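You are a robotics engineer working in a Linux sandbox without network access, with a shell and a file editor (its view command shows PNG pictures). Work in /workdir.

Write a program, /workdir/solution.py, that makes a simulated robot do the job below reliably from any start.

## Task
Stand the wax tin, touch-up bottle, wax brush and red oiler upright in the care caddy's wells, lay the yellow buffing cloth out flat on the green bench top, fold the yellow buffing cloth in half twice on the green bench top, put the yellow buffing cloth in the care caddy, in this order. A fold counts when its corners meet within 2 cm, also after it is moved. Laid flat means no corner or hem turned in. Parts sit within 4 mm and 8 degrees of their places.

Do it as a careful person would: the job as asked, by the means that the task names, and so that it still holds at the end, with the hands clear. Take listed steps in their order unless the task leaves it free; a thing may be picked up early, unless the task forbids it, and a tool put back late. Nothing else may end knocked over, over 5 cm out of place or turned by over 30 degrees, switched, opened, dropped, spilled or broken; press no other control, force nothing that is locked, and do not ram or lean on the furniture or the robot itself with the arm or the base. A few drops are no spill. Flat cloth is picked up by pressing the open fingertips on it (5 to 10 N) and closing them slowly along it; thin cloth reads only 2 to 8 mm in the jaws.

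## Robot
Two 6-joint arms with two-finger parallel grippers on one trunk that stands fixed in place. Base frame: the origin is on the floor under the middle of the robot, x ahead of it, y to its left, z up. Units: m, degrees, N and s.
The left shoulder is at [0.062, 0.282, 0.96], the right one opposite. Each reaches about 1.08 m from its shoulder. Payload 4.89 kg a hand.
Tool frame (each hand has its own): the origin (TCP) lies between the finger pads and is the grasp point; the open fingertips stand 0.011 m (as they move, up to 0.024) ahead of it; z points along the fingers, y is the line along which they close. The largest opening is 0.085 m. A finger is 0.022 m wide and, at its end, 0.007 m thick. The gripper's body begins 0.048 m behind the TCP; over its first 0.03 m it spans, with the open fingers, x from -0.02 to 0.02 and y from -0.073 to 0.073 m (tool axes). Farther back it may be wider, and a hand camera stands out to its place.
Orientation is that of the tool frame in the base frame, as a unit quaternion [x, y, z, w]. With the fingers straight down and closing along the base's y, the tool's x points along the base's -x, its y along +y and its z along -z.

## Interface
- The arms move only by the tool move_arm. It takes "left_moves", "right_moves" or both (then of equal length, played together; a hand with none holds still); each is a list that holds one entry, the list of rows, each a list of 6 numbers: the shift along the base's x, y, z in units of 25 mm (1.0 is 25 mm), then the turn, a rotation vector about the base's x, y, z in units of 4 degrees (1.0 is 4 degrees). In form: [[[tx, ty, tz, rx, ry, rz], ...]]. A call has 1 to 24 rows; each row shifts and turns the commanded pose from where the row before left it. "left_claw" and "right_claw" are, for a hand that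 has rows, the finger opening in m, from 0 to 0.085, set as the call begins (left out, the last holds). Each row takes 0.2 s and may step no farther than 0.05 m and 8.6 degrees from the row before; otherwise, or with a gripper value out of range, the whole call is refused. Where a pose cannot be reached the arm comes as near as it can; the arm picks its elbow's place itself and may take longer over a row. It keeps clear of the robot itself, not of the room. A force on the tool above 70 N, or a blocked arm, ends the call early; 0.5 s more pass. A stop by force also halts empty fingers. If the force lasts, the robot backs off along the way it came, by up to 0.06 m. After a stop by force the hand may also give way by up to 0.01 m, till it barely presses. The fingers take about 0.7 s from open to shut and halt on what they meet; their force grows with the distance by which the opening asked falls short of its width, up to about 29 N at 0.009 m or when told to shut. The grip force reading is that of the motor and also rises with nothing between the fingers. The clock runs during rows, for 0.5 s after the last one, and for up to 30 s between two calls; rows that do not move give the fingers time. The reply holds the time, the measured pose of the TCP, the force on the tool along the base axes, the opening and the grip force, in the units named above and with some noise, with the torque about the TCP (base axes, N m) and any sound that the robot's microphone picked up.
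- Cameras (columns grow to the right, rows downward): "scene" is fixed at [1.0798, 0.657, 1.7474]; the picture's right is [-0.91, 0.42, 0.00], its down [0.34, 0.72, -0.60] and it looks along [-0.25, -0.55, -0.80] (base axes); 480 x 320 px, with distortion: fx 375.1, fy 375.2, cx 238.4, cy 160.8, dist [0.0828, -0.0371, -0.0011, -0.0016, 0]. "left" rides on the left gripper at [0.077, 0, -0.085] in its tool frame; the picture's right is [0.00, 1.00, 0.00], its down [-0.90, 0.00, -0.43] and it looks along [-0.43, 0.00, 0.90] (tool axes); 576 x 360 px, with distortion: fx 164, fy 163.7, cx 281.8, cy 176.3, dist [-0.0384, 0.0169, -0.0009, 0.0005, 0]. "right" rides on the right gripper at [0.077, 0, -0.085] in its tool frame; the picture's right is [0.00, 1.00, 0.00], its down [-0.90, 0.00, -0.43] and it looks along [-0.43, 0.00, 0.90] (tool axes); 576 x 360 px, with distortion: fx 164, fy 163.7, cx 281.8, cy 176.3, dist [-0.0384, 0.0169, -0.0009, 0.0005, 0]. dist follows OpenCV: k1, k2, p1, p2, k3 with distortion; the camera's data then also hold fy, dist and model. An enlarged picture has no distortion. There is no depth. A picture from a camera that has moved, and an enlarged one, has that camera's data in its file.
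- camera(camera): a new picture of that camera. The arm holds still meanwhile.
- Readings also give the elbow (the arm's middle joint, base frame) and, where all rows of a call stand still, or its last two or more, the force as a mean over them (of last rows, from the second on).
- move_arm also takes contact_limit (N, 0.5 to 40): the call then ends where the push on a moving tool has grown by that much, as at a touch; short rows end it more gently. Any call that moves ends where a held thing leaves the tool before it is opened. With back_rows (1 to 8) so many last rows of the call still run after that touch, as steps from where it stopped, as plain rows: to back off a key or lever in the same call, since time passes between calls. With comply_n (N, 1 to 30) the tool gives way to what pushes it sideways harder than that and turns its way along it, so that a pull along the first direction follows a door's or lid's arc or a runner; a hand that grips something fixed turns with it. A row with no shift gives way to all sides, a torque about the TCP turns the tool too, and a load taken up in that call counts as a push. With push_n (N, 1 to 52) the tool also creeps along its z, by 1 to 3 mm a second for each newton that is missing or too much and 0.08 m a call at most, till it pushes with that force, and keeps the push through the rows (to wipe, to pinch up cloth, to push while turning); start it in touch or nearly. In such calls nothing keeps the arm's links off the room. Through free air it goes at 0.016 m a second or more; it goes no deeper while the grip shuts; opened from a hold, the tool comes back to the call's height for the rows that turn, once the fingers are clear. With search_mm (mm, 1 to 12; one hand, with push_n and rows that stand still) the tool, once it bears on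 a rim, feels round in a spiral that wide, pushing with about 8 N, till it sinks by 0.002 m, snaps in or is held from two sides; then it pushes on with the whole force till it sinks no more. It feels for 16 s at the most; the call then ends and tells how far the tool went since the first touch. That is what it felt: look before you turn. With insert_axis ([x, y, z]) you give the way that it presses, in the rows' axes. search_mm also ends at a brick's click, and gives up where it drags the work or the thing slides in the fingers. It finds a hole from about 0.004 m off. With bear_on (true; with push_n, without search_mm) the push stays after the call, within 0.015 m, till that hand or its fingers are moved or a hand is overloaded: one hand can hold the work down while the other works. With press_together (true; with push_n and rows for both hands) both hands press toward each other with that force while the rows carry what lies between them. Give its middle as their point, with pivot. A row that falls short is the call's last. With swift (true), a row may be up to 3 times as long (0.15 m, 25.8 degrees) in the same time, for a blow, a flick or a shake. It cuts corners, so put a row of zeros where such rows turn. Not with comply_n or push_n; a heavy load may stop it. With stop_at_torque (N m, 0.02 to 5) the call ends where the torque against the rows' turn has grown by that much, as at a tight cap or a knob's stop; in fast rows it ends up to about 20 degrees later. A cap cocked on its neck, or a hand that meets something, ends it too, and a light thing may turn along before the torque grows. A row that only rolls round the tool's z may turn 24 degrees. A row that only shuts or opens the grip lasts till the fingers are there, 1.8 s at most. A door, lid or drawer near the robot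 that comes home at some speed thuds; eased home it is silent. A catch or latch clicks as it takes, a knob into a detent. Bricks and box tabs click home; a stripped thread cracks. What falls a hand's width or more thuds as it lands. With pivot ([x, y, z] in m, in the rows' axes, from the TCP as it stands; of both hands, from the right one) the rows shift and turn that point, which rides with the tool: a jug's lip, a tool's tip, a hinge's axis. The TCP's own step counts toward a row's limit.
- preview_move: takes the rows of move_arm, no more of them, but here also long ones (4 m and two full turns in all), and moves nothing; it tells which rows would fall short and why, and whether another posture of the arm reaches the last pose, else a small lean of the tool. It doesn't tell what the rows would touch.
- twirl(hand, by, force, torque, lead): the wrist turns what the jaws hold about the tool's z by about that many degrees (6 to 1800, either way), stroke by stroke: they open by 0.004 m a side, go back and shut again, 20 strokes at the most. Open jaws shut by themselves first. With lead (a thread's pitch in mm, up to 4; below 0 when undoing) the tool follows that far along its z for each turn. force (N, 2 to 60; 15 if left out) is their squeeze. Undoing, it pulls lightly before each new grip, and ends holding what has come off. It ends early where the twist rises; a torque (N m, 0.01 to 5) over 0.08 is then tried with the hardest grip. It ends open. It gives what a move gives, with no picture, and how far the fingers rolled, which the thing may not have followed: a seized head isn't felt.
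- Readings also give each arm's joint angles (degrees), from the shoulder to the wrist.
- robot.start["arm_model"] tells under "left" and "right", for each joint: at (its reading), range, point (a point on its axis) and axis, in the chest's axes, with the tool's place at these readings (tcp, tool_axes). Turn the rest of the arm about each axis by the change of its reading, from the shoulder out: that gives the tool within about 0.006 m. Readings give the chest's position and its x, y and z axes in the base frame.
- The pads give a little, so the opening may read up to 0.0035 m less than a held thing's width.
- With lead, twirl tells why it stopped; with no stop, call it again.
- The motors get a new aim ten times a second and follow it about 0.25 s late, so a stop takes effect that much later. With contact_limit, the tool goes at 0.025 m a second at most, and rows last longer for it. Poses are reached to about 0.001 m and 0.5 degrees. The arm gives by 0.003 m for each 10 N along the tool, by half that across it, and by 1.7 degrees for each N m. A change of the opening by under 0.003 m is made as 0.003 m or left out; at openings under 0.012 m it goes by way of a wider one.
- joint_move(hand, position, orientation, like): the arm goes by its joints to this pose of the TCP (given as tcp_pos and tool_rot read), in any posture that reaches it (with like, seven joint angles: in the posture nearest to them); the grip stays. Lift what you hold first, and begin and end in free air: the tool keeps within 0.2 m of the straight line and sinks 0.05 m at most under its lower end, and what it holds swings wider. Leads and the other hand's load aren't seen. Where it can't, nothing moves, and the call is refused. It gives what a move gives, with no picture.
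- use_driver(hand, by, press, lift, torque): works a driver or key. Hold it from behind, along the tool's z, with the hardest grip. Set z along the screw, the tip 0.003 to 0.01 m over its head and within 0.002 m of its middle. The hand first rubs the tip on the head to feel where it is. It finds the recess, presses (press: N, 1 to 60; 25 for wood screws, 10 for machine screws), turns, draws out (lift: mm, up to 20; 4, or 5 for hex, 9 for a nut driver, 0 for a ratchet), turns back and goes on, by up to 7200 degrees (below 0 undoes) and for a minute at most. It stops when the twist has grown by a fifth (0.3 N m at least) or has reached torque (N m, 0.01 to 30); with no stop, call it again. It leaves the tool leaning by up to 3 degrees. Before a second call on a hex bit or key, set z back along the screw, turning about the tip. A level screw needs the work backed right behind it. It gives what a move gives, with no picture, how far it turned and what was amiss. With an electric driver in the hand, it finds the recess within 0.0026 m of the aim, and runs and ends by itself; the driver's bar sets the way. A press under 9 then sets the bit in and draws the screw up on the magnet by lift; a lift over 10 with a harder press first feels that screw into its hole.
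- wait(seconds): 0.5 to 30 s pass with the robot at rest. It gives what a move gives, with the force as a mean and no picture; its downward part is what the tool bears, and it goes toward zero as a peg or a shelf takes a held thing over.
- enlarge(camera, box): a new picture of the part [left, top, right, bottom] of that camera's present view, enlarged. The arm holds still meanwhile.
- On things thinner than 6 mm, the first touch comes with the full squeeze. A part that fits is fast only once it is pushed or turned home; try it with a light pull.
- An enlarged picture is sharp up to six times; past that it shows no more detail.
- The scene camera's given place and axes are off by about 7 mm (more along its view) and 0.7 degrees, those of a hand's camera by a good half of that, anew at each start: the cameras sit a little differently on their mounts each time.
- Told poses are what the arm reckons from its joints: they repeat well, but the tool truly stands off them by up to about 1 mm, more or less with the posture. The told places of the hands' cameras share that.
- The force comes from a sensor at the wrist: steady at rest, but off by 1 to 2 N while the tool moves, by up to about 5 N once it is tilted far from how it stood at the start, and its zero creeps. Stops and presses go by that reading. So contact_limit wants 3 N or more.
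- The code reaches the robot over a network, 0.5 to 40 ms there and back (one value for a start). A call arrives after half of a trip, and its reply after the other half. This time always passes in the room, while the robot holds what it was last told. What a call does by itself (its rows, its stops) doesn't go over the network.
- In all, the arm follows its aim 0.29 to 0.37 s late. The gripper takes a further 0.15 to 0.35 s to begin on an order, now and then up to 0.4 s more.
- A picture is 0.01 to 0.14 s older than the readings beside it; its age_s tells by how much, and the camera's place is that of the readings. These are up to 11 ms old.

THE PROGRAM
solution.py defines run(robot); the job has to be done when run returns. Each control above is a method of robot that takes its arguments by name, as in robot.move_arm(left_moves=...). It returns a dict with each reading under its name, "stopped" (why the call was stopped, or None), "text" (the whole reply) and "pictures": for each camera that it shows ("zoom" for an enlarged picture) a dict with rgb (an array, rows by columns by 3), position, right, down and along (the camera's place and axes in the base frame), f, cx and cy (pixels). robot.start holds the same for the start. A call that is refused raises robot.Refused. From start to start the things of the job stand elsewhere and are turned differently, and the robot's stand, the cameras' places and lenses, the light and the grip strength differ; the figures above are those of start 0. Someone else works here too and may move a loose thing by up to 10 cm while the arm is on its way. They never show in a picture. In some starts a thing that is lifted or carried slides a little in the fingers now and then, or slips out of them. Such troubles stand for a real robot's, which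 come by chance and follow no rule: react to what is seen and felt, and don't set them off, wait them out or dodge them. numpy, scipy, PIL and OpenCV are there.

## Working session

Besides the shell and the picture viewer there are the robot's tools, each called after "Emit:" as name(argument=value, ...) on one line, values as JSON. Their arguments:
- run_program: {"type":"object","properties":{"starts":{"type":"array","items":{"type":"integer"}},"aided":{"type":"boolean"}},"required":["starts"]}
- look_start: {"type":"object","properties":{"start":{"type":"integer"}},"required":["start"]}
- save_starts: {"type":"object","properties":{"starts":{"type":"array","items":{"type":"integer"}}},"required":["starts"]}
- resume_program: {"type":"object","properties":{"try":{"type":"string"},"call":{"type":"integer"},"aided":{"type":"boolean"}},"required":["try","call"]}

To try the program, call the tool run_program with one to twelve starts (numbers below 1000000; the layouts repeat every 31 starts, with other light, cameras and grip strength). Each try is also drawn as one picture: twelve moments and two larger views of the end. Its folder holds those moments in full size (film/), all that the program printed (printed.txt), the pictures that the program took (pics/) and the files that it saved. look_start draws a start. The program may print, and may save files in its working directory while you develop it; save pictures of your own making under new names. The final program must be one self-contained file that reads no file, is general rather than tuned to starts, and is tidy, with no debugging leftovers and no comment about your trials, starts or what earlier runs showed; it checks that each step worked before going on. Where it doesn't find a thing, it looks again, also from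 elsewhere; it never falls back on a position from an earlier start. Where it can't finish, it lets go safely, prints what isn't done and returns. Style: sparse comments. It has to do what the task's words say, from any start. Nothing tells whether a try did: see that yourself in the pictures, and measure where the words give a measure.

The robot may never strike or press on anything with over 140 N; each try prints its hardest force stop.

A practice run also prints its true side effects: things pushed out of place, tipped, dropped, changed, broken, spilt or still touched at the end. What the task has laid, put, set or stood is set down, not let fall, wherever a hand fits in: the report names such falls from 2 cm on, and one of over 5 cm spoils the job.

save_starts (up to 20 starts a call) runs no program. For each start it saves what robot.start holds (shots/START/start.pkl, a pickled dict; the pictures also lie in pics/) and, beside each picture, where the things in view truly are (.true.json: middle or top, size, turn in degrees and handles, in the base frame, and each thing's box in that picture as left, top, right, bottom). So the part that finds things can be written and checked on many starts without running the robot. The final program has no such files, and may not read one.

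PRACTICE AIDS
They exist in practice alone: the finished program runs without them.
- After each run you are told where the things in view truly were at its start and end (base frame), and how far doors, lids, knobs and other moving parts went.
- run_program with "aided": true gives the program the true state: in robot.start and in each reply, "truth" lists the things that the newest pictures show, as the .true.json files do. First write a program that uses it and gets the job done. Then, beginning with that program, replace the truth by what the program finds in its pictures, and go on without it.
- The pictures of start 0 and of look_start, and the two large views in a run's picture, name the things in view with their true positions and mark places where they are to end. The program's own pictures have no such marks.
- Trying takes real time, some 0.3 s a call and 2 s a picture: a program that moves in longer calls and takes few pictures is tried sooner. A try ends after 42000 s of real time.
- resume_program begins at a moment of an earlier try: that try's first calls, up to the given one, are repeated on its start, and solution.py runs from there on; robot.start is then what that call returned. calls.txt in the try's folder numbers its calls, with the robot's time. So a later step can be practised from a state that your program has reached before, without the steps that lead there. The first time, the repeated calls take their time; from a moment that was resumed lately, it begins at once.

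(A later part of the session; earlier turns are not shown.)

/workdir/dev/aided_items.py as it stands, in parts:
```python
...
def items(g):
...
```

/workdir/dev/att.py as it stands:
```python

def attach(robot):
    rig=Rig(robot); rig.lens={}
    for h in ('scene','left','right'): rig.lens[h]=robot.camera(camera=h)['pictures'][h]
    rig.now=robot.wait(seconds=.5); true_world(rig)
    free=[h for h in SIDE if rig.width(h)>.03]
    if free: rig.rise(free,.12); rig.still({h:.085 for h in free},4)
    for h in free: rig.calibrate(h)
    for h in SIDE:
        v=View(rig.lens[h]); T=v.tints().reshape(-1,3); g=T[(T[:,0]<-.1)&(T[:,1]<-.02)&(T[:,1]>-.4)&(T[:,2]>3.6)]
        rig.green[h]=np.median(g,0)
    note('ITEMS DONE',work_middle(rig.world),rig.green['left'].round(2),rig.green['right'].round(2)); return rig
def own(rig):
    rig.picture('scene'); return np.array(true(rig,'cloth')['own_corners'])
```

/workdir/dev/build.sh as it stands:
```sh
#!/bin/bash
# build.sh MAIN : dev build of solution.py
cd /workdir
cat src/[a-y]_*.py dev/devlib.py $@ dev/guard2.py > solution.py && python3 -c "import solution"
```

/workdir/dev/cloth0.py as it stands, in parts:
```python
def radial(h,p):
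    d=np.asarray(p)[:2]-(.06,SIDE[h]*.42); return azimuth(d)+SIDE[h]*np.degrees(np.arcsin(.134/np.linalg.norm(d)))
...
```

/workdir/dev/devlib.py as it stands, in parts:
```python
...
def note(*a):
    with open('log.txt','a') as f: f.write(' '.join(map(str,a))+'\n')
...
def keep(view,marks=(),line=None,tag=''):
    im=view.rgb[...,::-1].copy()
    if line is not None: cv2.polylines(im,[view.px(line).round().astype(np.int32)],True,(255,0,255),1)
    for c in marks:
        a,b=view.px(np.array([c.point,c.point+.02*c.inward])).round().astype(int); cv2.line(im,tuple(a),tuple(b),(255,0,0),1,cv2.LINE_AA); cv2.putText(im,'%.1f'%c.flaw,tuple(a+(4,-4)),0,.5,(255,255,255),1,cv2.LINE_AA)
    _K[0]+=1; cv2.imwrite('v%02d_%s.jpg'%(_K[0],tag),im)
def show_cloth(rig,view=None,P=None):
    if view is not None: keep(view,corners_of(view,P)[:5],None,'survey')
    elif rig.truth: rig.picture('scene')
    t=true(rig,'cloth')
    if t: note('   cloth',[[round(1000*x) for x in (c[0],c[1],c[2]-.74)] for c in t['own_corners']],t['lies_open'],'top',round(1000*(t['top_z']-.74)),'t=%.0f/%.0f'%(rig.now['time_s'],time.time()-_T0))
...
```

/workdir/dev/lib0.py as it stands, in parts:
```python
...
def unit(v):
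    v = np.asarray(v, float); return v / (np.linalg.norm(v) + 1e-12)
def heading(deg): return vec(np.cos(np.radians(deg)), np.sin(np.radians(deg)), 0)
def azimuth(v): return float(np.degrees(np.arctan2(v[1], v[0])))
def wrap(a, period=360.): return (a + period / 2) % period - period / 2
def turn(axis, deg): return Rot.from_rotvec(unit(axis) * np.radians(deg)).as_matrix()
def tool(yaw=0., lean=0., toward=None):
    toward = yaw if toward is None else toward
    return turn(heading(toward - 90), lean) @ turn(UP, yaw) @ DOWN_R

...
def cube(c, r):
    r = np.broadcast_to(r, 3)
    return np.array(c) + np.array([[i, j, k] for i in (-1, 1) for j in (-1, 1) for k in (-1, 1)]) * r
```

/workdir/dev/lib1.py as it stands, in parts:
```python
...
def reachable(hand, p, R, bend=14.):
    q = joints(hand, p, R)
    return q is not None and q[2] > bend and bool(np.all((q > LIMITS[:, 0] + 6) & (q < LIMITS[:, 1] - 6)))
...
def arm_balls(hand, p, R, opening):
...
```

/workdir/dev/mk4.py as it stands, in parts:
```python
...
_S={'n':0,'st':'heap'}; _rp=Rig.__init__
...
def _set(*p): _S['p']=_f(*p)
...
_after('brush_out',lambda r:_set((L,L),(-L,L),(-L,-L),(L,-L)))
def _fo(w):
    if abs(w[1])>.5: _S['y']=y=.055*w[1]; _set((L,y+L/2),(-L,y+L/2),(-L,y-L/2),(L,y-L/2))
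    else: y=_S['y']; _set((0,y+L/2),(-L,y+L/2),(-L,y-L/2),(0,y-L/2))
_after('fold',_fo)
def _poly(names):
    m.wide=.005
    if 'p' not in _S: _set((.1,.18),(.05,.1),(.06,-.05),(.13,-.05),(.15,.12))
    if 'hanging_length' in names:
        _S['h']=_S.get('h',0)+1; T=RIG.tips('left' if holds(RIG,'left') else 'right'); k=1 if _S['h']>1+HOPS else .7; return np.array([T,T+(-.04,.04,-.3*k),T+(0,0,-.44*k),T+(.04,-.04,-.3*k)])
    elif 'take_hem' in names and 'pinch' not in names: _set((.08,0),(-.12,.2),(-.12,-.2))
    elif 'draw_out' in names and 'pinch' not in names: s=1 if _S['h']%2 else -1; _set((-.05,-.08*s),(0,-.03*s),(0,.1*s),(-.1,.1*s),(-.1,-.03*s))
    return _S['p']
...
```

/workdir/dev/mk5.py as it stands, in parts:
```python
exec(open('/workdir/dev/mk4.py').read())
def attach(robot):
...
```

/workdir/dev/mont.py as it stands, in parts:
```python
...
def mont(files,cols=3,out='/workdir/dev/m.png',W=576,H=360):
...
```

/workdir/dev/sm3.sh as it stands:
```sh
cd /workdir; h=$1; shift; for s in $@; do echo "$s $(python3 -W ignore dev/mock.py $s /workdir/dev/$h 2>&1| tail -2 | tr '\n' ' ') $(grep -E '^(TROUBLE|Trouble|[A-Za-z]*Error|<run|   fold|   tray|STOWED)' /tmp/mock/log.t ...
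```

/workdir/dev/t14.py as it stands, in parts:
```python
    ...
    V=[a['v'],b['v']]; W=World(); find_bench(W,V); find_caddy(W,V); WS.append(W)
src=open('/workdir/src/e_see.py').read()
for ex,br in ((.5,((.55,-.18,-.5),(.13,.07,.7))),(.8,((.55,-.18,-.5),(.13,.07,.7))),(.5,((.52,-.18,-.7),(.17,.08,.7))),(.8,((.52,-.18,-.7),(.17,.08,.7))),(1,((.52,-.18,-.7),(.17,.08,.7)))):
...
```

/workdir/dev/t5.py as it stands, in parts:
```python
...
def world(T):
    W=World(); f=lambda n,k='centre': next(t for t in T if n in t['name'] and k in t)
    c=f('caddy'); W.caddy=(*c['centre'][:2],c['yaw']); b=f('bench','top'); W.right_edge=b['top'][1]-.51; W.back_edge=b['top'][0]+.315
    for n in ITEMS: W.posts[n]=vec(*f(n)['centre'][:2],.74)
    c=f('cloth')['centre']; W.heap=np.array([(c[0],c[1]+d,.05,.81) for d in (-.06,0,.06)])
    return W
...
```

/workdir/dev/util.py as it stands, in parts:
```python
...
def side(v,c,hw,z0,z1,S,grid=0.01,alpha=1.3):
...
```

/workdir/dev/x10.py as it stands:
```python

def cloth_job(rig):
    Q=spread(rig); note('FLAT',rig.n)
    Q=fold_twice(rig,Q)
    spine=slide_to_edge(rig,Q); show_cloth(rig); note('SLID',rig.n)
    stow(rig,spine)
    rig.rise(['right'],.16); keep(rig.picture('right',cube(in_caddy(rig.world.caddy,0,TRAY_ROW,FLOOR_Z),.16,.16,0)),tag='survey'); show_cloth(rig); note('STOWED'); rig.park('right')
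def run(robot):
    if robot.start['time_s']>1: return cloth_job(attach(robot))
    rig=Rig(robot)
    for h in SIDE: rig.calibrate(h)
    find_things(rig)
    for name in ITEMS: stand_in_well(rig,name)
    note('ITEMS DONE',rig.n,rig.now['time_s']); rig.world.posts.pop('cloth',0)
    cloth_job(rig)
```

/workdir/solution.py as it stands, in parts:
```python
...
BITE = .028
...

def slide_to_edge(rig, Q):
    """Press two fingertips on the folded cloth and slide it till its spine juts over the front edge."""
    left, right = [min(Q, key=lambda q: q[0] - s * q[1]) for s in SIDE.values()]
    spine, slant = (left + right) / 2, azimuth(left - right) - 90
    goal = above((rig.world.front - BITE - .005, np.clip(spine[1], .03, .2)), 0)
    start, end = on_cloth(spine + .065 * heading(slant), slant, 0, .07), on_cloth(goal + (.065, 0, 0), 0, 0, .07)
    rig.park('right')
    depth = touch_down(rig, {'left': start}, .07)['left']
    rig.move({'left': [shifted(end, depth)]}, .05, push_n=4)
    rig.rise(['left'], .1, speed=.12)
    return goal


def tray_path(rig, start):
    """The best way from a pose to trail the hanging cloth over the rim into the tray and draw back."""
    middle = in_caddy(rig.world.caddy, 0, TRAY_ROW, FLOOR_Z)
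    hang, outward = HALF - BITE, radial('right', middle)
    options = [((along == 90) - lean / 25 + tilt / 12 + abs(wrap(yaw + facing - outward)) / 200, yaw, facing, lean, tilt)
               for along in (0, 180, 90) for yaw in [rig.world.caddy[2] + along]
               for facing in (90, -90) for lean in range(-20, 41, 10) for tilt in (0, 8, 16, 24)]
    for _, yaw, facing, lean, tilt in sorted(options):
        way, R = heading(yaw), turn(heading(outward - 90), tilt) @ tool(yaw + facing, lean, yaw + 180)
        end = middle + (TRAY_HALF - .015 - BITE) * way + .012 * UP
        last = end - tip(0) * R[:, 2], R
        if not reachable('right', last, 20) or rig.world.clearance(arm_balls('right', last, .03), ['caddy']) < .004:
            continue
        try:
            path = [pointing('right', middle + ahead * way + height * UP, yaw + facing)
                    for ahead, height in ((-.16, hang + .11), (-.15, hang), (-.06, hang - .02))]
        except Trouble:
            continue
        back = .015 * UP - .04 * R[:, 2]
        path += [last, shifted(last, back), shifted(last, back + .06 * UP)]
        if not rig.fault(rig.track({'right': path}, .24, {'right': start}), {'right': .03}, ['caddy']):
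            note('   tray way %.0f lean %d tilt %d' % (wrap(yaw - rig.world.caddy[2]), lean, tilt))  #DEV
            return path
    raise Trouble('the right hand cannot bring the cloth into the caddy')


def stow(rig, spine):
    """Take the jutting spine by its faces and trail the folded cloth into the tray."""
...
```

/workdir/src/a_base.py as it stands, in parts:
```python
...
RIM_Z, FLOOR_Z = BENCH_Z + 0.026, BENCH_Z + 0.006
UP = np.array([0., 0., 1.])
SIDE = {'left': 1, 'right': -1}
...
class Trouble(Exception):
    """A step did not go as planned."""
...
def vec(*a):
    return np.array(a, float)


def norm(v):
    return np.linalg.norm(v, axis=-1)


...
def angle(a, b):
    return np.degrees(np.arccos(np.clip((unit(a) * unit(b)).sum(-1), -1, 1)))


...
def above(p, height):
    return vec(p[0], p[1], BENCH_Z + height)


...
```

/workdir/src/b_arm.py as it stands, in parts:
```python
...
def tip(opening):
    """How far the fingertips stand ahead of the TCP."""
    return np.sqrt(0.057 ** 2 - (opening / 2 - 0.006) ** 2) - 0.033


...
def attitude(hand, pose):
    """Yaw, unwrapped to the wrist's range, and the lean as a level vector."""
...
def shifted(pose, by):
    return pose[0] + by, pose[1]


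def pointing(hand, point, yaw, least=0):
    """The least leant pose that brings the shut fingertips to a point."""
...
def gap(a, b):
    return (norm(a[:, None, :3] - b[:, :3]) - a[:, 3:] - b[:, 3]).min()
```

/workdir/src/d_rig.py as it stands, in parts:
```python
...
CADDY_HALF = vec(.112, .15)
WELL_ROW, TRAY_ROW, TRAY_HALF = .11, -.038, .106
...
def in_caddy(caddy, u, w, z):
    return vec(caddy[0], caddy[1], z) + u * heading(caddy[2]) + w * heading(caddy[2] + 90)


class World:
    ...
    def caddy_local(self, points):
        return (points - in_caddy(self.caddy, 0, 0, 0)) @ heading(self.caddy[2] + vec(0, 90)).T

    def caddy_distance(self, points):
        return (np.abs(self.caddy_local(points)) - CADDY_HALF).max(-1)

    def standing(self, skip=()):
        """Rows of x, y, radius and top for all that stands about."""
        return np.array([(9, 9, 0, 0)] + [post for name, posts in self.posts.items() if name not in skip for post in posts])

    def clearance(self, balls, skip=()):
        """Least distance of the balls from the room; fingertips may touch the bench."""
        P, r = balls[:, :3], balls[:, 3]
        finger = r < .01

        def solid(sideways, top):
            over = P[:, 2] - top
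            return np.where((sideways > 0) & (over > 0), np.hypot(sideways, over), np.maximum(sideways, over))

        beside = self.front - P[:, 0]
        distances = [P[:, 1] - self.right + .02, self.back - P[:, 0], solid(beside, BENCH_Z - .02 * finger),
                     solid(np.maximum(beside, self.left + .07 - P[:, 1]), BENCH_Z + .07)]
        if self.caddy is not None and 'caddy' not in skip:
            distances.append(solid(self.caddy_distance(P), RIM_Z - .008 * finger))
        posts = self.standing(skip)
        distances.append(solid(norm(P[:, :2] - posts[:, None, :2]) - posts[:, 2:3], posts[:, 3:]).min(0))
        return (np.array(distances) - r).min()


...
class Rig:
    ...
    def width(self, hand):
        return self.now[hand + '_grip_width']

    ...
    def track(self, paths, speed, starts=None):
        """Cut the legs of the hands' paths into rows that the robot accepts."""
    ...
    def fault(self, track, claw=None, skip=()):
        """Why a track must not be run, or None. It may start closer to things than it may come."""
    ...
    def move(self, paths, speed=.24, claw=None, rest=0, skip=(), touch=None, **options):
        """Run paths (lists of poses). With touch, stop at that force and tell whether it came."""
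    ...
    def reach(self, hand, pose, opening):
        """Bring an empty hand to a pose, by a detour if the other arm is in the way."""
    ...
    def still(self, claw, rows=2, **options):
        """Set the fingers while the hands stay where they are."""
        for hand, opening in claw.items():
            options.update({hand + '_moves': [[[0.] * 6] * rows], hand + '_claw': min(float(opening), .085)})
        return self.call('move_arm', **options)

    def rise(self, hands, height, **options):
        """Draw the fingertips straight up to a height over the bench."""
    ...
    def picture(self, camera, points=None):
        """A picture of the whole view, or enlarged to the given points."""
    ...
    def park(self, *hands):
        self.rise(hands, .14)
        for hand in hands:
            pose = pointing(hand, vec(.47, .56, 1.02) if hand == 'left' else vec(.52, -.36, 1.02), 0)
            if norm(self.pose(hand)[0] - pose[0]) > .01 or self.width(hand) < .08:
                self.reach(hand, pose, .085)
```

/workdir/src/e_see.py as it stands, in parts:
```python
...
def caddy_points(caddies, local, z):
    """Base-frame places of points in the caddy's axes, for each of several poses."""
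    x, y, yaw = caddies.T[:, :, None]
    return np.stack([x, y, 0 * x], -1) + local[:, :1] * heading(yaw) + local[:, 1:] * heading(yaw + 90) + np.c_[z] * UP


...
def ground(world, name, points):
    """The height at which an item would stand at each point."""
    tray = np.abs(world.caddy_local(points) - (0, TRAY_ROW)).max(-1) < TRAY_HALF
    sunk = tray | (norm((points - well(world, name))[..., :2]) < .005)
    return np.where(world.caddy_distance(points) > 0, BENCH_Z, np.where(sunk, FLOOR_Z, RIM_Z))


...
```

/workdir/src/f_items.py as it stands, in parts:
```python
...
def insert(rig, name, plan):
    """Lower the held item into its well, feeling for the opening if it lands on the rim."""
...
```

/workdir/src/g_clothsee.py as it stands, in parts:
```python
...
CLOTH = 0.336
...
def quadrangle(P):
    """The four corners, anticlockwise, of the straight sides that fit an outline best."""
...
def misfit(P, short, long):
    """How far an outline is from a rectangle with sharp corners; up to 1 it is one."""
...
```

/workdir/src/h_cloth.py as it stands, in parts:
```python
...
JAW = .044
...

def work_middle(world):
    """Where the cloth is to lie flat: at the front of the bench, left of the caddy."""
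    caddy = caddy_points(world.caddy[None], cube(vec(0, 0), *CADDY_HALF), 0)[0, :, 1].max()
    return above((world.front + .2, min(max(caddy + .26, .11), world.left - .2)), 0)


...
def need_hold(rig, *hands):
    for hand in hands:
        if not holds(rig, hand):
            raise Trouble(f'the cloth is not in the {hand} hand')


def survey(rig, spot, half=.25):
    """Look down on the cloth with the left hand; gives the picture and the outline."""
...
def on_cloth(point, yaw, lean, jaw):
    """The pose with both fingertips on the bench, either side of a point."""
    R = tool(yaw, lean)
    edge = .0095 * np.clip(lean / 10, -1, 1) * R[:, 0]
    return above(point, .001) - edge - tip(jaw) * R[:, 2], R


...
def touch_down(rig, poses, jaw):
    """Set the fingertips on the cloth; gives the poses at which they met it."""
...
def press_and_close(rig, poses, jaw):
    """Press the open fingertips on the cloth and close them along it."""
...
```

```bash
cd /workdir && cp src/i_fold.py dev/i_fold_v3.py && cat > src/i_fold.py <<'EOF'


# ---------------------------------------------------------------- folding and stowing

HALF = CLOTH / 2


def fold_paths(world, poses, y):
    """Lift a pinched line, swing it round before the front edge and lay it on the bench, its halves trailing."""
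    left, right = [poses[hand][0] + tip(0) * poses[hand][1][:, 2] for hand in SIDE]
    middle, twist = above((left + right) / 2, 0), wrap(90 - azimuth(left - right))
    edge = above((world.front, y), 0)
    stops = [(t * twist, middle + t * (edge - (.06, 0, 0) - middle) + (HALF + .025) * UP) for t in np.linspace(0, 1, 6)]
    stops += [(twist, edge + (.02, 0, HALF - .04)), (twist, edge + (HALF + .02, 0, .006))]
    return {hand: [(point + turn(UP, by) @ (p - middle), turn(UP, by) @ R) for by, point in stops] for hand, (p, R) in poses.items()}


def line_poses(rig, ends, jaw, y):
    """Poses for both hands astride the ends of a line; upright above all at the first, where layers may lie loose."""
    def options(hand, end):
        poses = [((6 - 5 * end) * abs(lean) / 12 + abs(wrap(yaw - radial(hand, ends[end]))) / 120, on_cloth(ends[end], yaw, lean, jaw))
                 for yaw in azimuth(ends[1] - ends[0]) + vec(0, 180) for lean in range(-44, 45, 4)]
        return [(cost, pose) for cost, pose in poses if reachable(hand, pose, 14) and reachable(hand, shifted(pose, .2 * UP), 10)
                and rig.world.clearance(arm_balls(hand, pose, jaw)) > .003]

    pairs = [(a + b, {'left': left, 'right': right}) for end in (0, 1)
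             for rights in [options('right', 1 - end)] for a, left in options('left', end) for b, right in rights]
    for _, poses in sorted(pairs, key=lambda pair: pair[0]):
        paths = fold_paths(rig.world, poses, y)
        if all(gap(arm_balls('left', left, jaw), arm_balls('right', right, jaw)) > .015
               and reachable('left', left, 10) and reachable('right', right, 10)
               for left, right in [poses.values(), *zip(*paths.values())]):
            return poses
    raise Trouble('the hands cannot both get at the fold line')


def fold(rig, ends, jaw, room):
    """Halve the cloth along the line between two ends; it comes to lie at the front edge, with room to the caddy."""
    y = max(caddy_left(rig.world) + room, .08)
    rig.park(*SIDE)
    poses = line_poses(rig, ends, jaw, y)
    note('   fold', {h: (p[0][:2].round(2).tolist(), round(attitude(h, p)[0]), round(norm(attitude(h, p)[1]))) for h, p in poses.items()})  #DEV
    for hand in sorted(poses, key=lambda hand: -poses[hand][0][0]):
        rig.reach(hand, shifted(poses[hand], .09 * UP), jaw)
    if not press_and_close(rig, poses, jaw):
        raise Trouble('the fold line will not be pinched')
    paths = fold_paths(rig.world, poses, y)
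    rig.move({hand: path[:-2] for hand, path in paths.items()}, .12, rest=3)
    show_cloth(rig)  #DEV
    need_hold(rig, *SIDE)
    rig.move({hand: path[-2:] for hand, path in paths.items()}, .1)
    let_go(rig, *SIDE, jaw=.03)
    return survey(rig, above((rig.world.front + .1, y), 0), room)[1]


def in_order(Q):
    """Corners from the near right one on, anticlockwise."""
    return np.roll(Q, -np.argmin(Q[:, 0] + Q[:, 1]), 0)


def halving_line(a, b, insets):
    return np.array([a + insets[0] * unit(b - a), b + insets[1] * unit(a - b)])


def fold_twice(rig, Q):
    """Gives the corners of the folded cloth; its last fold is the far side."""
    a, b, c, d = in_order(Q)
    P = fold(rig, halving_line((a + b) / 2, (c + d) / 2, (.016, .016)), .05, .22)
    note('FOLD1', rig.n, round(misfit(P, HALF, CLOTH), 1))  #DEV
    a, b, c, d = in_order(quadrangle(P))
    P = fold(rig, halving_line((a + d) / 2, (b + c) / 2, (.024, .016)), .056, .16)
    note('FOLD2', rig.n, round(misfit(P, HALF, HALF), 1))  #DEV
    return quadrangle(P)


def tray_path(rig, start):
    """The best way from a pose to trail the hanging cloth over the rim into the tray and draw back."""
    middle = in_caddy(rig.world.caddy, 0, TRAY_ROW, FLOOR_Z)
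    paths = []
    for along in (0, 180, 90):
        way = heading(rig.world.caddy[2] + along)
        for yaw in azimuth(way) + vec(90, -90):
            try:
                path = [pointing('right', middle + ahead * way + height * UP, yaw)
                        for ahead, height in ((-.15, HALF + .11), (-.15, HALF + .005), (-.08, HALF - .035), (.07, .012))]
            except Trouble:
                continue
            path.append(shifted(path[-1], .06 * UP))
            if not rig.fault(rig.track({'right': path}, .24, {'right': start}), {'right': .03}, ['caddy']):
                leans = [angle(R[:, 2], -UP) for _, R in path]
                paths.append(((along == 90) + (leans[1] + 3 * leans[3]) / 60 + abs(wrap(yaw - radial('right', middle))) / 200, path))
    if not paths:
        raise Trouble('the right hand cannot bring the cloth into the caddy')
    return min(paths, key=lambda option: option[0])[1]


def stow(rig, Q, jaw=.05, off=.003):
    """Pinch the folded cloth at the middle of its spine and trail it into the tray."""
    _, b, c, _ = in_order(Q)
    inward = heading(azimuth(c - b) + 90)
    pose = on_cloth((b + c) / 2 + (jaw / 2 - off) * inward, azimuth(c - b), 0, jaw)
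    lifted = shifted(pose, (HALF + .11) * UP)
    rig.park('left')
    path = tray_path(rig, lifted)
    note('   tray', [(p.round(2).tolist(), round(attitude('right', (p, R))[0]), round(angle(R[:, 2], -UP))) for p, R in path[1:4:2]])  #DEV
    rig.reach('right', shifted(pose, .09 * UP), jaw)
    if not press_and_close(rig, {'right': pose}, jaw):
        raise Trouble('the folded cloth will not be pinched')
    rig.move({'right': [shifted(pose, .06 * (UP + inward)), shifted(lifted, .1 * inward)]}, .1)
    show_cloth(rig)  #DEV
    rig.move({'right': path[:2]}, .15, rest=3)
    show_cloth(rig)  #DEV
    need_hold(rig, 'right')
    rig.move({'right': path[2:4]}, .1, skip=['caddy'])
    rig.still({'right': .03}, 4)
    rig.move({'right': path[4:]}, .1, skip=['caddy'])
EOF
python3 - <<'EOF'
import re
p='/workdir/src/h_cloth.py'; s=open(p).read()
s=s.replace('''def work_middle(world):
    """Where the cloth is to lie flat: at the front of the bench, left of the caddy."""
    caddy = caddy_points(world.caddy[None], cube(vec(0, 0), *CADDY_HALF), 0)[0, :, 1].max()
    return above((world.front + .2, min(max(caddy + .26, .11), world.left - .2)), 0)
''','''def caddy_left(world):
    return caddy_points(world.caddy[None], cube(vec(0, 0), *CADDY_HALF), 0)[0, :, 1].max()


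def work_middle(world):
    """Where the cloth is to lie flat: at the front of the bench, left of the caddy."""
    return above((world.front + .2, min(max(caddy_left(world) + .26, .11), world.left - .2)), 0)
''')
open(p,'w').write(s)
p='/workdir/dev/x10.py'; s=open(p).read()
s=s.replace("    spine=slide_to_edge(rig,Q); show_cloth(rig); note('SLID',rig.n)\n    stow(rig,spine)\n","    stow(rig,Q)\n")
open(p,'w').write(s)
p='/workdir/dev/mk4.py'; s=open(p).read()
a=s.index('def _fo(w)'); b=s.index('def _poly')
s=s[:a]+'''_fp=fold_paths
def fold_paths(world,poses,y):
    _S['y']=y-work_middle(world)[1]; return _fp(world,poses,y)
_lg=let_go
def let_go(rig,*h,jaw=JAW):
    _lg(rig,*h,jaw=jaw)
    if jaw==.03:
        _S['f']=_S.get('f',0)+1; y=_S['y']; w=L/_S['f']; _set((-.012,y+w),(-.18,y+w),(-.18,y-w),(-.012,y-w))
'''+s[b:]
open(p,'w').write(s)
EOF
bash dev/build.sh dev/att.py dev/x10.py && sed -i 's/cut -c1-420/cut -c1-520/' dev/sm3.sh && time bash dev/sm3.sh mk4.py 21 20 2 29 13 16; tail -3 runs/023_start83/calls.txt
```

```text
21 sim 319.29999999999285     fold {'left': ([0.8, 0.26], -90, 0), 'right': ([0.79, -0.04], 90, 0)}    fold {'left': ([0.77, 0.08], -180, 20), 'right': ([0.64, 0.08], 0, 0)}    tray [([0.9, -0.46, 0.94], -1, 0), ([0.91, -0.24, 0.78], -1, 0)] STOWED 
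20 sim 556.2999999999923     fold {'left': ([0.8, 0.39], 90, 0), 'right': ([0.8, 0.08], 90, 4)}    fold {'left': ([0.77, 0.19], 0, 24), 'right': ([0.64, 0.19], 0, 0)} <run_path>.Trouble: the right hand cannot bring the cloth into the caddy 
2 sim 269.3999999999948     fold {'left': ([0.85, 0.28], 90, 0), 'right': ([0.85, -0.02], 90, 0)}    fold {'left': ([0.82, 0.09], -180, 12), 'right': ([0.69, 0.09], 0, 8)} <run_path>.Trouble: the right hand cannot bring the cloth into the caddy 
29 sim 302.4999999999936     fold {'left': ([0.84, 0.3], 90, 0), 'right': ([0.84, -0.0], 90, 4)}    fold {'left': ([0.81, 0.11], -180, 12), 'right': ([0.69, 0.11], 0, 8)} <run_path>.Trouble: the right hand cannot bring the cloth into the caddy 
13 sim 292.99999999999403     fold {'left': ([0.8, 0.35], 90, 0), 'right': ([0.8, 0.05], 90, 0)}    fold {'left': ([0.77, 0.21], 0, 28), 'right': ([0.64, 0.21], 0, 0)} <run_path>.Trouble: the right hand cannot bring the cloth into the caddy 
16 sim 294.49999999999375     fold {'left': ([0.79, 0.26], -90, 0), 'right': ([0.79, -0.04], 90, 0)}    fold {'left': ([0.77, 0.08], -180, 20), 'right': ([0.64, 0.08], 0, 0)}    tray [([0.91, -0.27, 0.94], 23, 0), ([0.99, -0.47, 0.78], 23, 8)] STOWED 
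251 388.7 s move_arm
252 390.4 s move_arm
253 390.4 s enlarge
real	0m20.022s
user	0m19.757s
sys	0m1.245s
```

Emit:
resume_program(try="023_start83", call=253, aided=true)

```text
start 83: the program ran to its end; ended at 521 s after 66 calls; force stops 0; side effects: none; picture: runs/024_start83/film.png
truly, at the start (base frame, m): care caddy middle [0.866, -0.306, 0.753], turned 89.0 degrees; small wax tin middle [0.613, 0.134, 0.76], turned 114.0 degrees; touch-up bottle middle [0.707, -0.128, 0.783], turned 67.0 degrees; wax brush middle [0.638, 0.309, 0.782], turned -77.0 degrees; red oiler middle [0.739, 0.296, 0.782], turned -102.0 degrees; yellow buffing cloth middle [0.89, 0.15, 0.763], its own corners [[0.846, 0.152, 0.741], [0.903, 0.053, 0.743], [0.853, 0.161, 0.768], [0.926, 0.287, 0.741]], 18% lying open; green bench top top [0.92, -0.125, 0.74], turned -90.0 degrees; care caddy top [0.904, -0.306, 0.746], turned 89.0 degrees
truly, at the end (base frame, m): care caddy middle [0.865, -0.305, 0.753], turned 90.0 degrees; small wax tin middle [0.754, -0.379, 0.766], turned 103.0 degrees; touch-up bottle middle [0.754, -0.313, 0.789], turned 122.0 degrees; wax brush middle [0.755, -0.26, 0.788], turned -37.0 degrees; red oiler middle [0.756, -0.213, 0.788], turned 146.0 degrees; yellow buffing cloth middle [0.896, -0.297, 0.754], its own corners [[0.798, -0.305, 0.747], [0.837, -0.385, 0.758], [0.841, -0.389, 0.748], [0.846, -0.39, 0.747]], 26% lying open; green bench top top [0.92, -0.125, 0.74], turned -90.0 degrees; care caddy top [0.903, -0.306, 0.746], turned 90.0 degrees; model drawer middle [0.704, 0.545, 0.765], turned -93.0 degrees; model drawer middle [0.704, 0.675, 0.765], turned -88.0 degrees
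```

```bash
cd /workdir && cat runs/024_start83/log.txt | cut -c1-220; ls runs/024_start83 runs/024_start83/pics | head -70; cat dev/mont.py
```

```text
mount left [ 1.8  1.3 -4.5  0.   0.   9.1] 0.16
mount right [ 0.5 -2.6 -1.8  0.   0.   2. ] 0.21
ITEMS DONE [0.795 0.11  0.74 ] [-0.2  -0.18  4.54] [-0.26 -0.14  4.49]
   cloth [[622, 291, 6], [600, -41, 8], [936, -67, 2], [951, 265, 10]] 1.0 top 10 t=394/236
ROUND 0 call 6
   shape [335. 338. 335. 337.] blunt 2 skew 2 area 1.001
FLAT 6
   fold {'left': ([0.78, 0.26], 86, 0), 'right': ([0.76, -0.04], 86, 0)}
   pinch left 0.0069 lean 0 right 0.0060 lean 0
   cloth [[522, 246, 27], [526, -86, 35], [553, -95, 36], [546, 235, 32]] 0.1 top 201 t=423/314
   cloth [[633, 251, 7], [630, -83, 10], [636, -90, 1], [634, 245, 1]] 0.5 top 17 t=439/352
   shape [345. 172. 336. 171.] blunt 7 skew 0 area 0.515
FOLD1 25 1.0
   fold {'left': ([0.78, 0.08], -180, 20), 'right': ([0.65, 0.08], 0, 0)}
   pinch left 0.0072 lean 20 right 0.0081 lean 0
   cloth [[520, 0, 35], [548, -2, 47], [535, 2, 30], [533, 6, 32]] 0.05 top 203 t=468/466
   cloth [[626, -5, 9], [645, -6, 1], [628, -2, 1], [628, -2, 3]] 0.25 top 17 t=484/526
   shape [168. 174. 172. 172.] blunt 5 skew 4 area 0.261
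FOLD2 44 0.7
   tray [([0.9, -0.45, 0.94], 0, 0), ([0.9, -0.24, 0.78], 0, 0)]
   pinch right 0.0069 lean 0
   cloth [[707, 19, 169], [700, 54, 115], [679, 37, 109], [672, 40, 110]] 0.08 top 299 t=503/583
   cloth [[844, -498, 82], [875, -489, 23], [859, -462, 16], [863, -455, 16]] 0.09 top 213 t=510/625
   cloth [[798, -305, 7], [837, -385, 18], [841, -389, 8], [846, -390, 7]] 0.26 top 33 t=518/664
STOWED
real 666
runs/024_start83:
calls.txt
film
film.png
log.txt
pics
printed.txt
solution.py
v01_survey.jpg
v02_survey.jpg
v03_survey.jpg
v04_survey.jpg

runs/024_start83/pics:
294_zoom.json
294_zoom.png
295_scene.json
295_scene.png
296_left.json
296_left.png
297_right.json
297_right.png
299_scene.json
299_scene.png
301_zoom.json
301_zoom.png
302_zoom.json
302_zoom.png
304_zoom.json
304_zoom.png
316_scene.json
316_scene.png
324_zoom.json
324_zoom.png
336_scene.json
336_scene.png
344_zoom.json
344_zoom.png
353_scene.json
353_scene.png
356_scene.json
356_scene.png
361_zoom.json
361_zoom.png
362_scene.json
362_scene.png
import sys,cv2,numpy as np,os
def mont(files,cols=3,out='/workdir/dev/m.png',W=576,H=360):
    ims=[]
    for f in files:
        im=cv2.imread(f) if isinstance(f,str) else f
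        s=min(W/im.shape[1],H/im.shape[0])
        im=cv2.resize(im,None,fx=s,fy=s,interpolation=cv2.INTER_AREA if s<1 else cv2.INTER_CUBIC)
        c=np.zeros((H,W,3),np.uint8); c[:min(H,im.shape[0]),:min(W,im.shape[1])]=im[:H,:W]
        if isinstance(f,str): cv2.putText(c,os.path.basename(f)[:-4],(4,16),0,0.5,(255,255,0),1,cv2.LINE_AA)
        ims.append(c)
    while len(ims)%cols: ims.append(np.zeros((H,W,3),np.uint8))
    cv2.imwrite(out,np.vstack([np.hstack(ims[i:i+cols]) for i in range(0,len(ims),cols)]))
if __name__=='__main__':
    a=sys.argv[1:]
    cols=int(a[0]); W=int(a[1]); mont(a[2:],cols,W=W,H=int(W*0.65))
```

View /workdir/runs/024_start83/film.png

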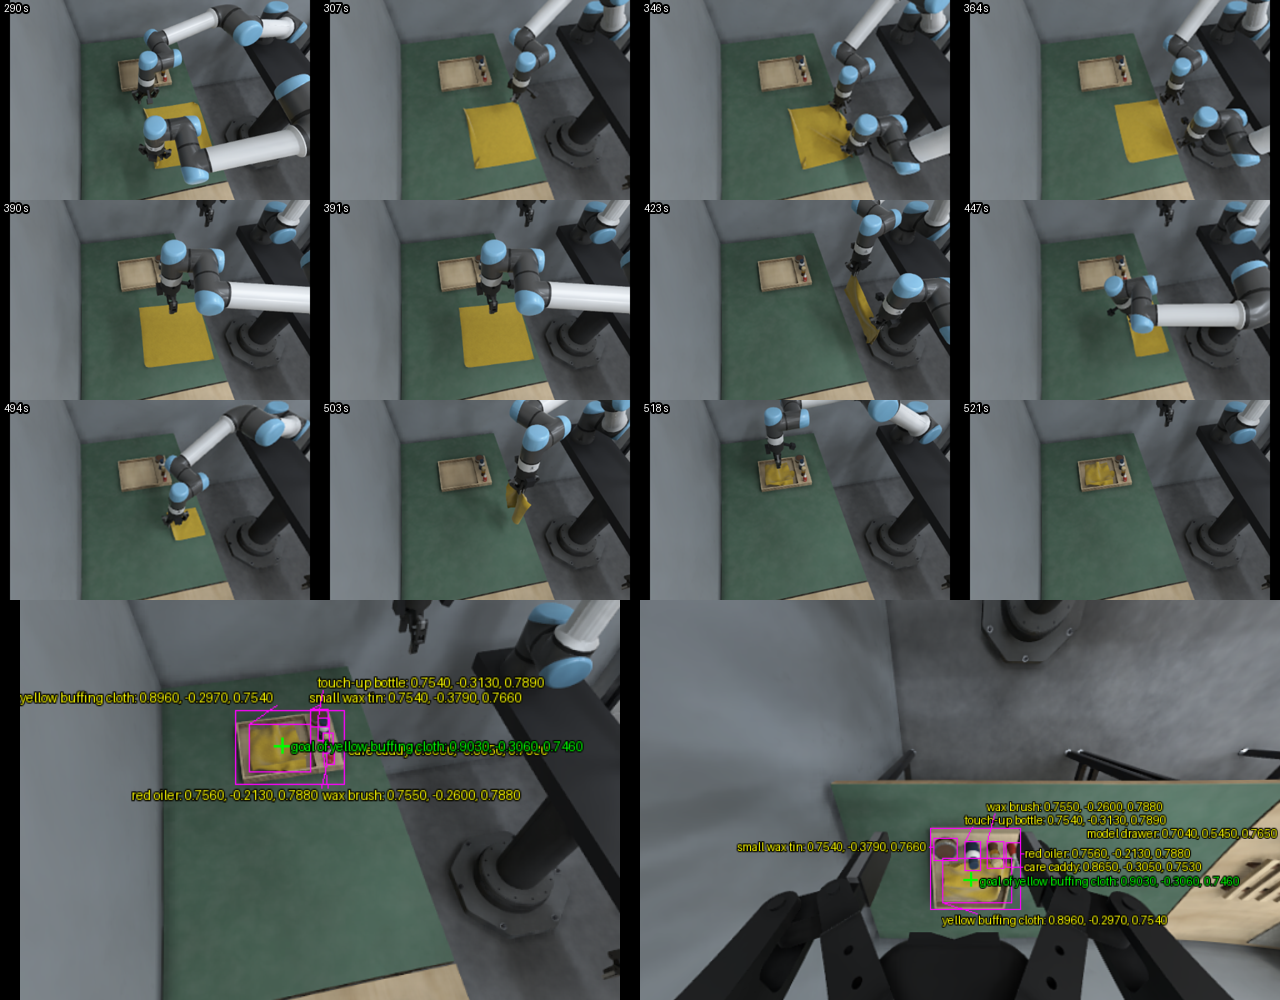

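```bash
cd /workdir && python3 - <<'EOF'
import cv2,sys
sys.path.insert(0,'dev')
from mont import mont
r='runs/024_start83/'
a=cv2.imread(r+'pics/353_scene.png')[60:260,230:430]; b=cv2.imread(r+'pics/356_scene.png')[20:180,120:320]; c=cv2.imread(r+'pics/336_scene.png')[60:300,230:470]
mont([r+'v02_survey.jpg',r+'v03_survey.jpg',r+'v04_survey.jpg',c,a,b],3,W=500,H=420)
EOF
```

```text
(no output)
```

View /workdir/dev/m.png

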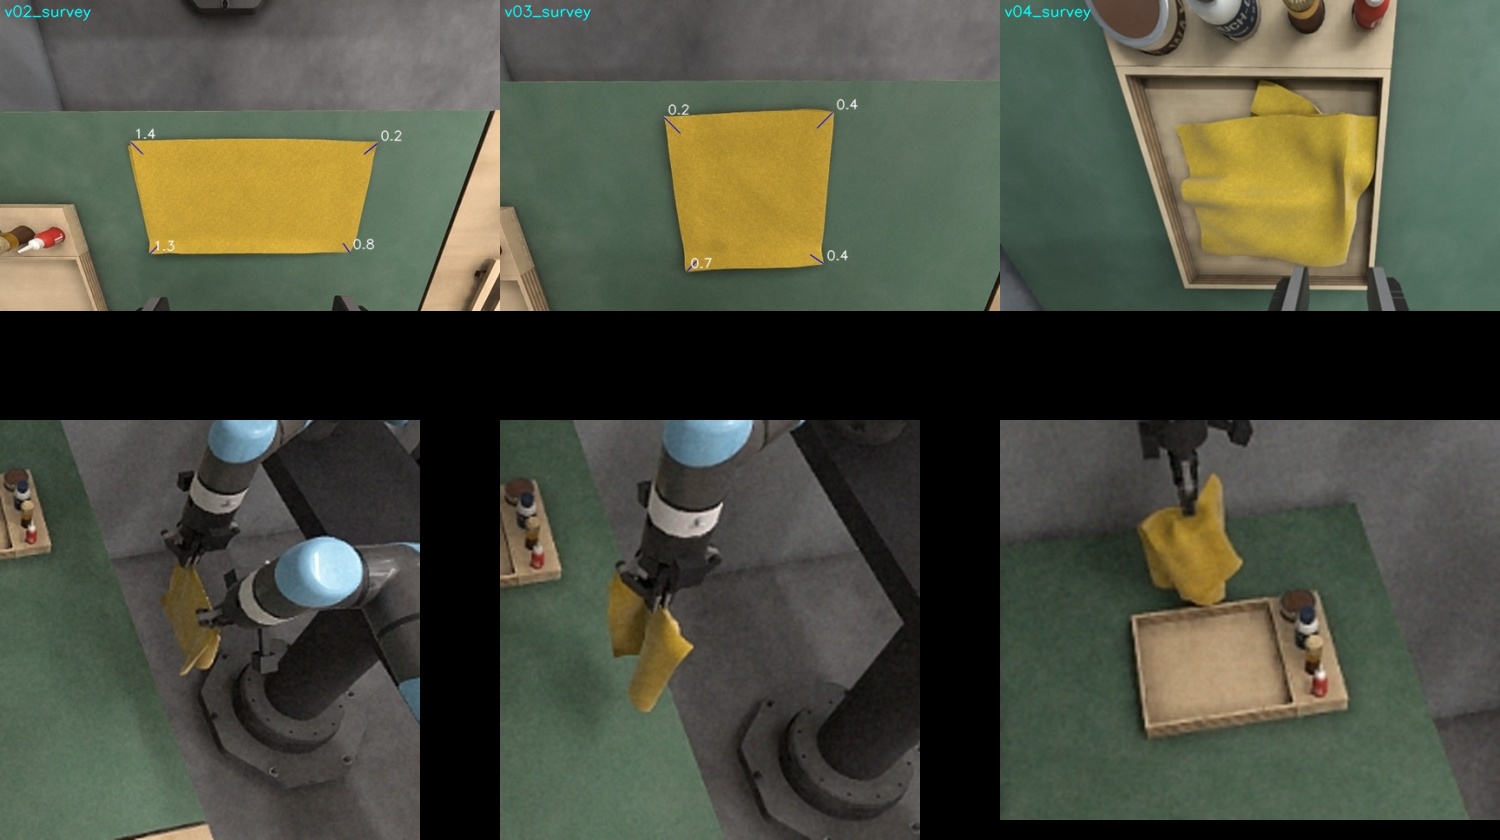

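```bash
cd /workdir
python3 - <<'EOF'
p='/workdir/src/i_fold.py'; s=open(p).read()
s=s[:s.index('def tray_path')]+'''def slide_to_edge(rig, Q):
    """Press two fingertips on the folded cloth, turn it round and slide it till its spine juts over the front edge."""
    a, b, c, d = in_order(Q)
    middle, twist = Q.mean(0), wrap(azimuth(b + c - a - d)) - 180
    turning, end = [above((rig.world.front + x, middle[1]), 0) for x in (.125, HALF / 2 - BITE - .005)]
    yaw = radial('left', turning) - 90
    poses = [on_cloth(point, yaw - t * twist, 0, .07) for point, t in ((middle, 0), (turning, .05), (turning, .95), (end, 1))]
    rig.park('right')
    depth = touch_down(rig, {'left': poses[0]}, .07)['left']
    rig.move({'left': [shifted(pose, depth) for pose in poses[1:]]}, .05, push_n=4)
    rig.rise(['left'], .1, speed=.12)
    return above((rig.world.front, middle[1]), 0)


def tray_path(rig, start):
    """The best way from a pose to trail the hanging cloth over the rim into the tray and draw back."""
    middle = in_caddy(rig.world.caddy, 0, TRAY_ROW, FLOOR_Z)
    hang, outward = HALF - BITE, radial('right', middle)
    options = [((along == 90) + (facing != PARAM['facing']) / 2 - lean / 25 + tilt / 12, rig.world.caddy[2] + along, facing, lean, tilt)
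               for along in (0, 180, 90) for facing in (90, -90) for lean in range(-20, 41, 10) for tilt in (0, 8, 16, 24)]
    for _, yaw, facing, lean, tilt in sorted(options):
        way, R = heading(yaw), turn(heading(outward - 90), tilt) @ tool(yaw + facing, lean, yaw + 180)
        end = middle + (HALF / 2 - BITE + .006) * way + .014 * UP
        last = end - tip(0) * R[:, 2], R
        if not reachable('right', last, 20) or rig.world.clearance(arm_balls('right', last, .03)) < .002:
            continue
        try:
            path = [pointing('right', middle + ahead * way + height * UP, yaw + facing)
                    for ahead, height in ((-.15, hang + .11), (-.15, hang + .003), (-.08, hang - .015))]
        except Trouble:
            continue
        back = .025 * way + .03 * UP
        path += [last, shifted(last, back), shifted(last, back + .06 * UP)]
        if not rig.fault(rig.track({'right': path}, .24, {'right': start}), {'right': .03}, ['caddy']):
            note('   tray way %.0f facing %d lean %d tilt %d' % (wrap(yaw - rig.world.caddy[2]), facing, lean, tilt))  #DEV
            return path
    raise Trouble('the right hand cannot bring the cloth into the caddy')


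def stow(rig, edge):
    """Take the jutting spine by its faces and trail the folded cloth into the tray."""
    def level(lean, *by):
        R = tool(90, lean, 0)
        return edge + (-.005, 0, .003) + by - tip(0) * R[:, 2], R

    rig.park('left')
    lift = [level(80, 0, 0, .03), level(45, .02, 0, .13), level(10, .06, -.02, .25)]
    path = tray_path(rig, lift[-1])
    rig.move({'right': [level(20, -.06, 0, .18), level(80, -.06, 0, .02), level(80, -.05, 0, -.01)]}, claw={'right': .08})
    keep(rig.picture('right', cube(edge, .09, .11, .05)), tag='level')  #DEV
    rig.move({'right': [level(80, -.005, 0, -.01), level(80, -.002, 0, .012)]}, .08)
    keep(rig.picture('right', cube(edge, .09, .11, .05)), tag='level')  #DEV
    rig.still({'right': 0}, 4)
    note('   level grip', rig.width('right'))  #DEV
    need_hold(rig, 'right')
    rig.move({'right': lift}, .12)
    show_cloth(rig)  #DEV
    rig.move({'right': path[:2]}, .15, rest=3)
    show_cloth(rig)  #DEV
    need_hold(rig, 'right')
    rig.move({'right': path[2:4]}, .1)
    show_cloth(rig)  #DEV
    rig.still({'right': .03}, 4)
    rig.move({'right': path[4:]}, .1, skip=['caddy'])
'''
s=s.replace("HALF = CLOTH / 2\n","HALF = CLOTH / 2\nBITE = .028\nPARAM = dict(jaw1=.032, jaw2=.036, shift1=0., shift2=.003, facing=90)\n")
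s=s.replace("halving_line((a + b) / 2, (c + d) / 2, (.016, .016)), .05, .22)","halving_line((a + b) / 2, (c + d) / 2, (.016, .016)) + PARAM['shift1'] * unit(a - b), PARAM['jaw1'], .22)")
s=s.replace("halving_line((a + d) / 2, (b + c) / 2, (.024, .016)), .056, .16)","halving_line((a + d) / 2, (b + c) / 2, (.024, .016)) + PARAM['shift2'] * unit(d - a), PARAM['jaw2'], .16)")
s=s.replace('''    rig.move({hand: path[-2:] for hand, path in paths.items()}, .1)
''','''    rig.move({hand: path[-2:] for hand, path in paths.items()}, .1)
    show_cloth(rig)  #DEV
''')
open(p,'w').write(s)
p='/workdir/src/d_rig.py'; s=open(p).read()
s=s.replace('''    def standing(self''','''    def tray_distance(self, points):
        return np.abs(self.caddy_local(points) - (0, TRAY_ROW)).max(-1) - TRAY_HALF

    def standing(self''')
s=s.replace("solid(self.caddy_distance(P), RIM_Z - .008 * finger)","solid(np.maximum(self.caddy_distance(P), -self.tray_distance(P)), RIM_Z - .008 * finger)")
open(p,'w').write(s)
p='/workdir/src/e_see.py'; s=open(p).read()
s=s.replace('''    tray = np.abs(world.caddy_local(points) - (0, TRAY_ROW)).max(-1) < TRAY_HALF
    sunk = tray | (''','''    sunk = (world.tray_distance(points) < 0) | (''')
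open(p,'w').write(s)
p='/workdir/dev/x10.py'; s=open(p).read()
s=s.replace("    stow(rig,Q)\n","    edge=slide_to_edge(rig,Q); show_cloth(rig); note('SLID',rig.n)\n    stow(rig,edge)\n")
open(p,'w').write(s)
EOF
bash dev/build.sh dev/att.py dev/x10.py && bash dev/sm3.sh mk4.py 21 20 2 29 13 16 9 19 22 | sed 's/   fold.*)}//'
```

```text
21 sim 330.7999999999923      tray way -180 facing 90 lean 20 tilt 0 STOWED 
20 sim 598.1999999999999      tray way 0 facing 90 lean 40 tilt 0 STOWED 
2 sim 309.699999999993      tray way 0 facing 90 lean 40 tilt 0 STOWED 
29 sim 339.6999999999919      tray way 0 facing 90 lean 40 tilt 0 STOWED 
13 sim 335.2999999999921      tray way 0 facing 90 lean 40 tilt 0 STOWED 
16 sim 307.6999999999931      tray way -180 facing 90 lean 0 tilt 8 STOWED 
9 sim 331.4999999999923      tray way -180 facing 90 lean 40 tilt 0 STOWED 
19 sim 335.6999999999921      tray way 0 facing 90 lean 40 tilt 0 STOWED 
22 sim 311.5999999999929      tray way -180 facing 90 lean 40 tilt 0 STOWED 
```

Emit:
resume_program(try="023_start83", call=253, aided=true)

```text
start 83: the program ran to its end; ended at 416 s after 18 calls; force stops 0; side effects: ck cloth is still touched; picture: runs/025_start83/film.png
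truly, at the start (base frame, m): care caddy middle [0.866, -0.306, 0.753], turned 89.0 degrees; small wax tin middle [0.613, 0.134, 0.76], turned 114.0 degrees; touch-up bottle middle [0.707, -0.128, 0.783], turned 67.0 degrees; wax brush middle [0.638, 0.309, 0.782], turned -77.0 degrees; red oiler middle [0.739, 0.296, 0.782], turned -102.0 degrees; yellow buffing cloth middle [0.89, 0.15, 0.763], its own corners [[0.846, 0.152, 0.741], [0.903, 0.053, 0.743], [0.853, 0.161, 0.768], [0.926, 0.287, 0.741]], 18% lying open; green bench top top [0.92, -0.125, 0.74], turned -90.0 degrees; care caddy top [0.904, -0.306, 0.746], turned 89.0 degrees
truly, at the end (base frame, m): care caddy middle [0.865, -0.305, 0.753], turned 90.0 degrees; small wax tin middle [0.754, -0.379, 0.766], turned 103.0 degrees; touch-up bottle middle [0.754, -0.313, 0.789], turned 122.0 degrees; wax brush middle [0.755, -0.26, 0.788], turned -37.0 degrees; red oiler middle [0.756, -0.213, 0.788], turned 146.0 degrees; yellow buffing cloth middle [0.778, 0.109, 0.742], its own corners [[0.638, 0.293, 0.746], [0.614, -0.042, 0.748], [0.909, -0.079, 0.744], [0.948, 0.252, 0.75]], 94% lying open; green bench top top [0.92, -0.125, 0.74], turned -90.0 degrees; care caddy top [0.903, -0.306, 0.746], turned 90.0 degrees; bed slat middle [0.89, 0.488, 0.753], turned -90.0 degrees; bed slat middle [0.89, 0.529, 0.753], turned -90.0 degrees; model drawer middle [0.704, 0.545, 0.765], turned -93.0 degrees; bed slat middle [0.89, 0.57, 0.753], turned -90.0 degrees; slat rest middle [0.89, 0.59, 0.745], turned -90.0 degrees; bed slat middle [0.89, 0.611, 0.753], turned -90.0 degrees; bed slat middle [0.89, 0.652, 0.753], turned -90.0 degrees; model drawer middle [0.704, 0.675, 0.765], turned -88.0 degrees
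```

```bash
cd /workdir && cat runs/025_start83/log.txt | cut -c1-220 | tail -12; tail -16 runs/025_start83/calls.txt; cat dev/guard2.py
```

```text
  File "solution.py", line 1615, in run
    if robot.start['time_s']>1: return cloth_job(attach(robot))
                                       ~~~~~~~~~^^^^^^^^^^^^^^^
  File "solution.py", line 1610, in cloth_job
    Q=fold_twice(rig,Q)
  File "solution.py", line 1479, in fold_twice
    P = fold(rig, halving_line((a + b) / 2, (c + d) / 2, (.016, .016)) + PARAM['shift1'] * unit(a - b), PARAM['jaw1'], .22)
  File "solution.py", line 1456, in fold
    raise Trouble('the fold line will not be pinched')
<run_path>.Trouble: the fold line will not be pinched

real 48
256 390.4 s camera
257 391.4 s wait
258 391.4 s camera
259 392.9 s move_arm
260 392.9 s enlarge
261 393.1 s enlarge
262 394.2 s move_arm
263 394.2 s enlarge
264 398.2 s move_arm
265 401.1 s move_arm
266 404.0 s move_arm
267 406.4 s move_arm
268 407.9 s move_arm
269 409.3 s move_arm
270 410.2 s move_arm
271 416.2 s move_arm

_run=run
def run(robot):
    try: _run(robot)
    except Exception:
        import traceback; note('CRASH',traceback.format_exc())
    note('real %.0f'%(time.time()-_T0))
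```

```bash
cd /workdir && head -14 runs/025_start83/log.txt | cut -c1-250; tail -8 runs/024_start83/calls.txt >/dev/null; sed -n '262,275p' runs/024_start83/calls.txt; ls runs/025_start83/film
```

```text
mount left [ 1.6  1.4 -4.2  0.   0.   9.6] 0.16
mount right [ 0.6 -2.9 -1.9  0.   0.  -1.4] 0.2
ITEMS DONE [0.795 0.11  0.74 ] [-0.2  -0.18  4.46] [-0.26 -0.14  4.56]
   cloth [[622, 291, 6], [600, -41, 8], [936, -67, 2], [951, 265, 10]] 1.0 top 10 t=394/5
ROUND 0 call 6
   shape [334. 337. 335. 337.] blunt 3 skew 2 area 0.999
FLAT 6
   fold {'left': ([0.78, 0.26], 86, 0), 'right': ([0.76, -0.04], 86, 0)}
   pinch left 0.0000 lean 0 right 0.0087 lean 0
CRASH Traceback (most recent call last):
  File "solution.py", line 1625, in run
    try: _run(robot)
         ~~~~^^^^^^^
  File "solution.py", line 1615, in run
262 394.2 s move_arm
263 394.2 s enlarge
264 397.3 s move_arm
265 401.2 s move_arm
266 404.1 s move_arm
267 406.5 s move_arm
268 407.9 s move_arm
269 409.3 s move_arm
270 410.2 s move_arm
271 416.3 s move_arm
272 421.8 s move_arm
273 422.9 s move_arm
274 422.9 s camera
275 426.9 s move_arm
00_390s.png
01_390s.png
02_390s.png
03_390s.png
04_390s.png
05_391s.png
06_391s.png
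07_416s.png
08_416s.png
09_416s.png
10_416s.png
11_416s.png
```

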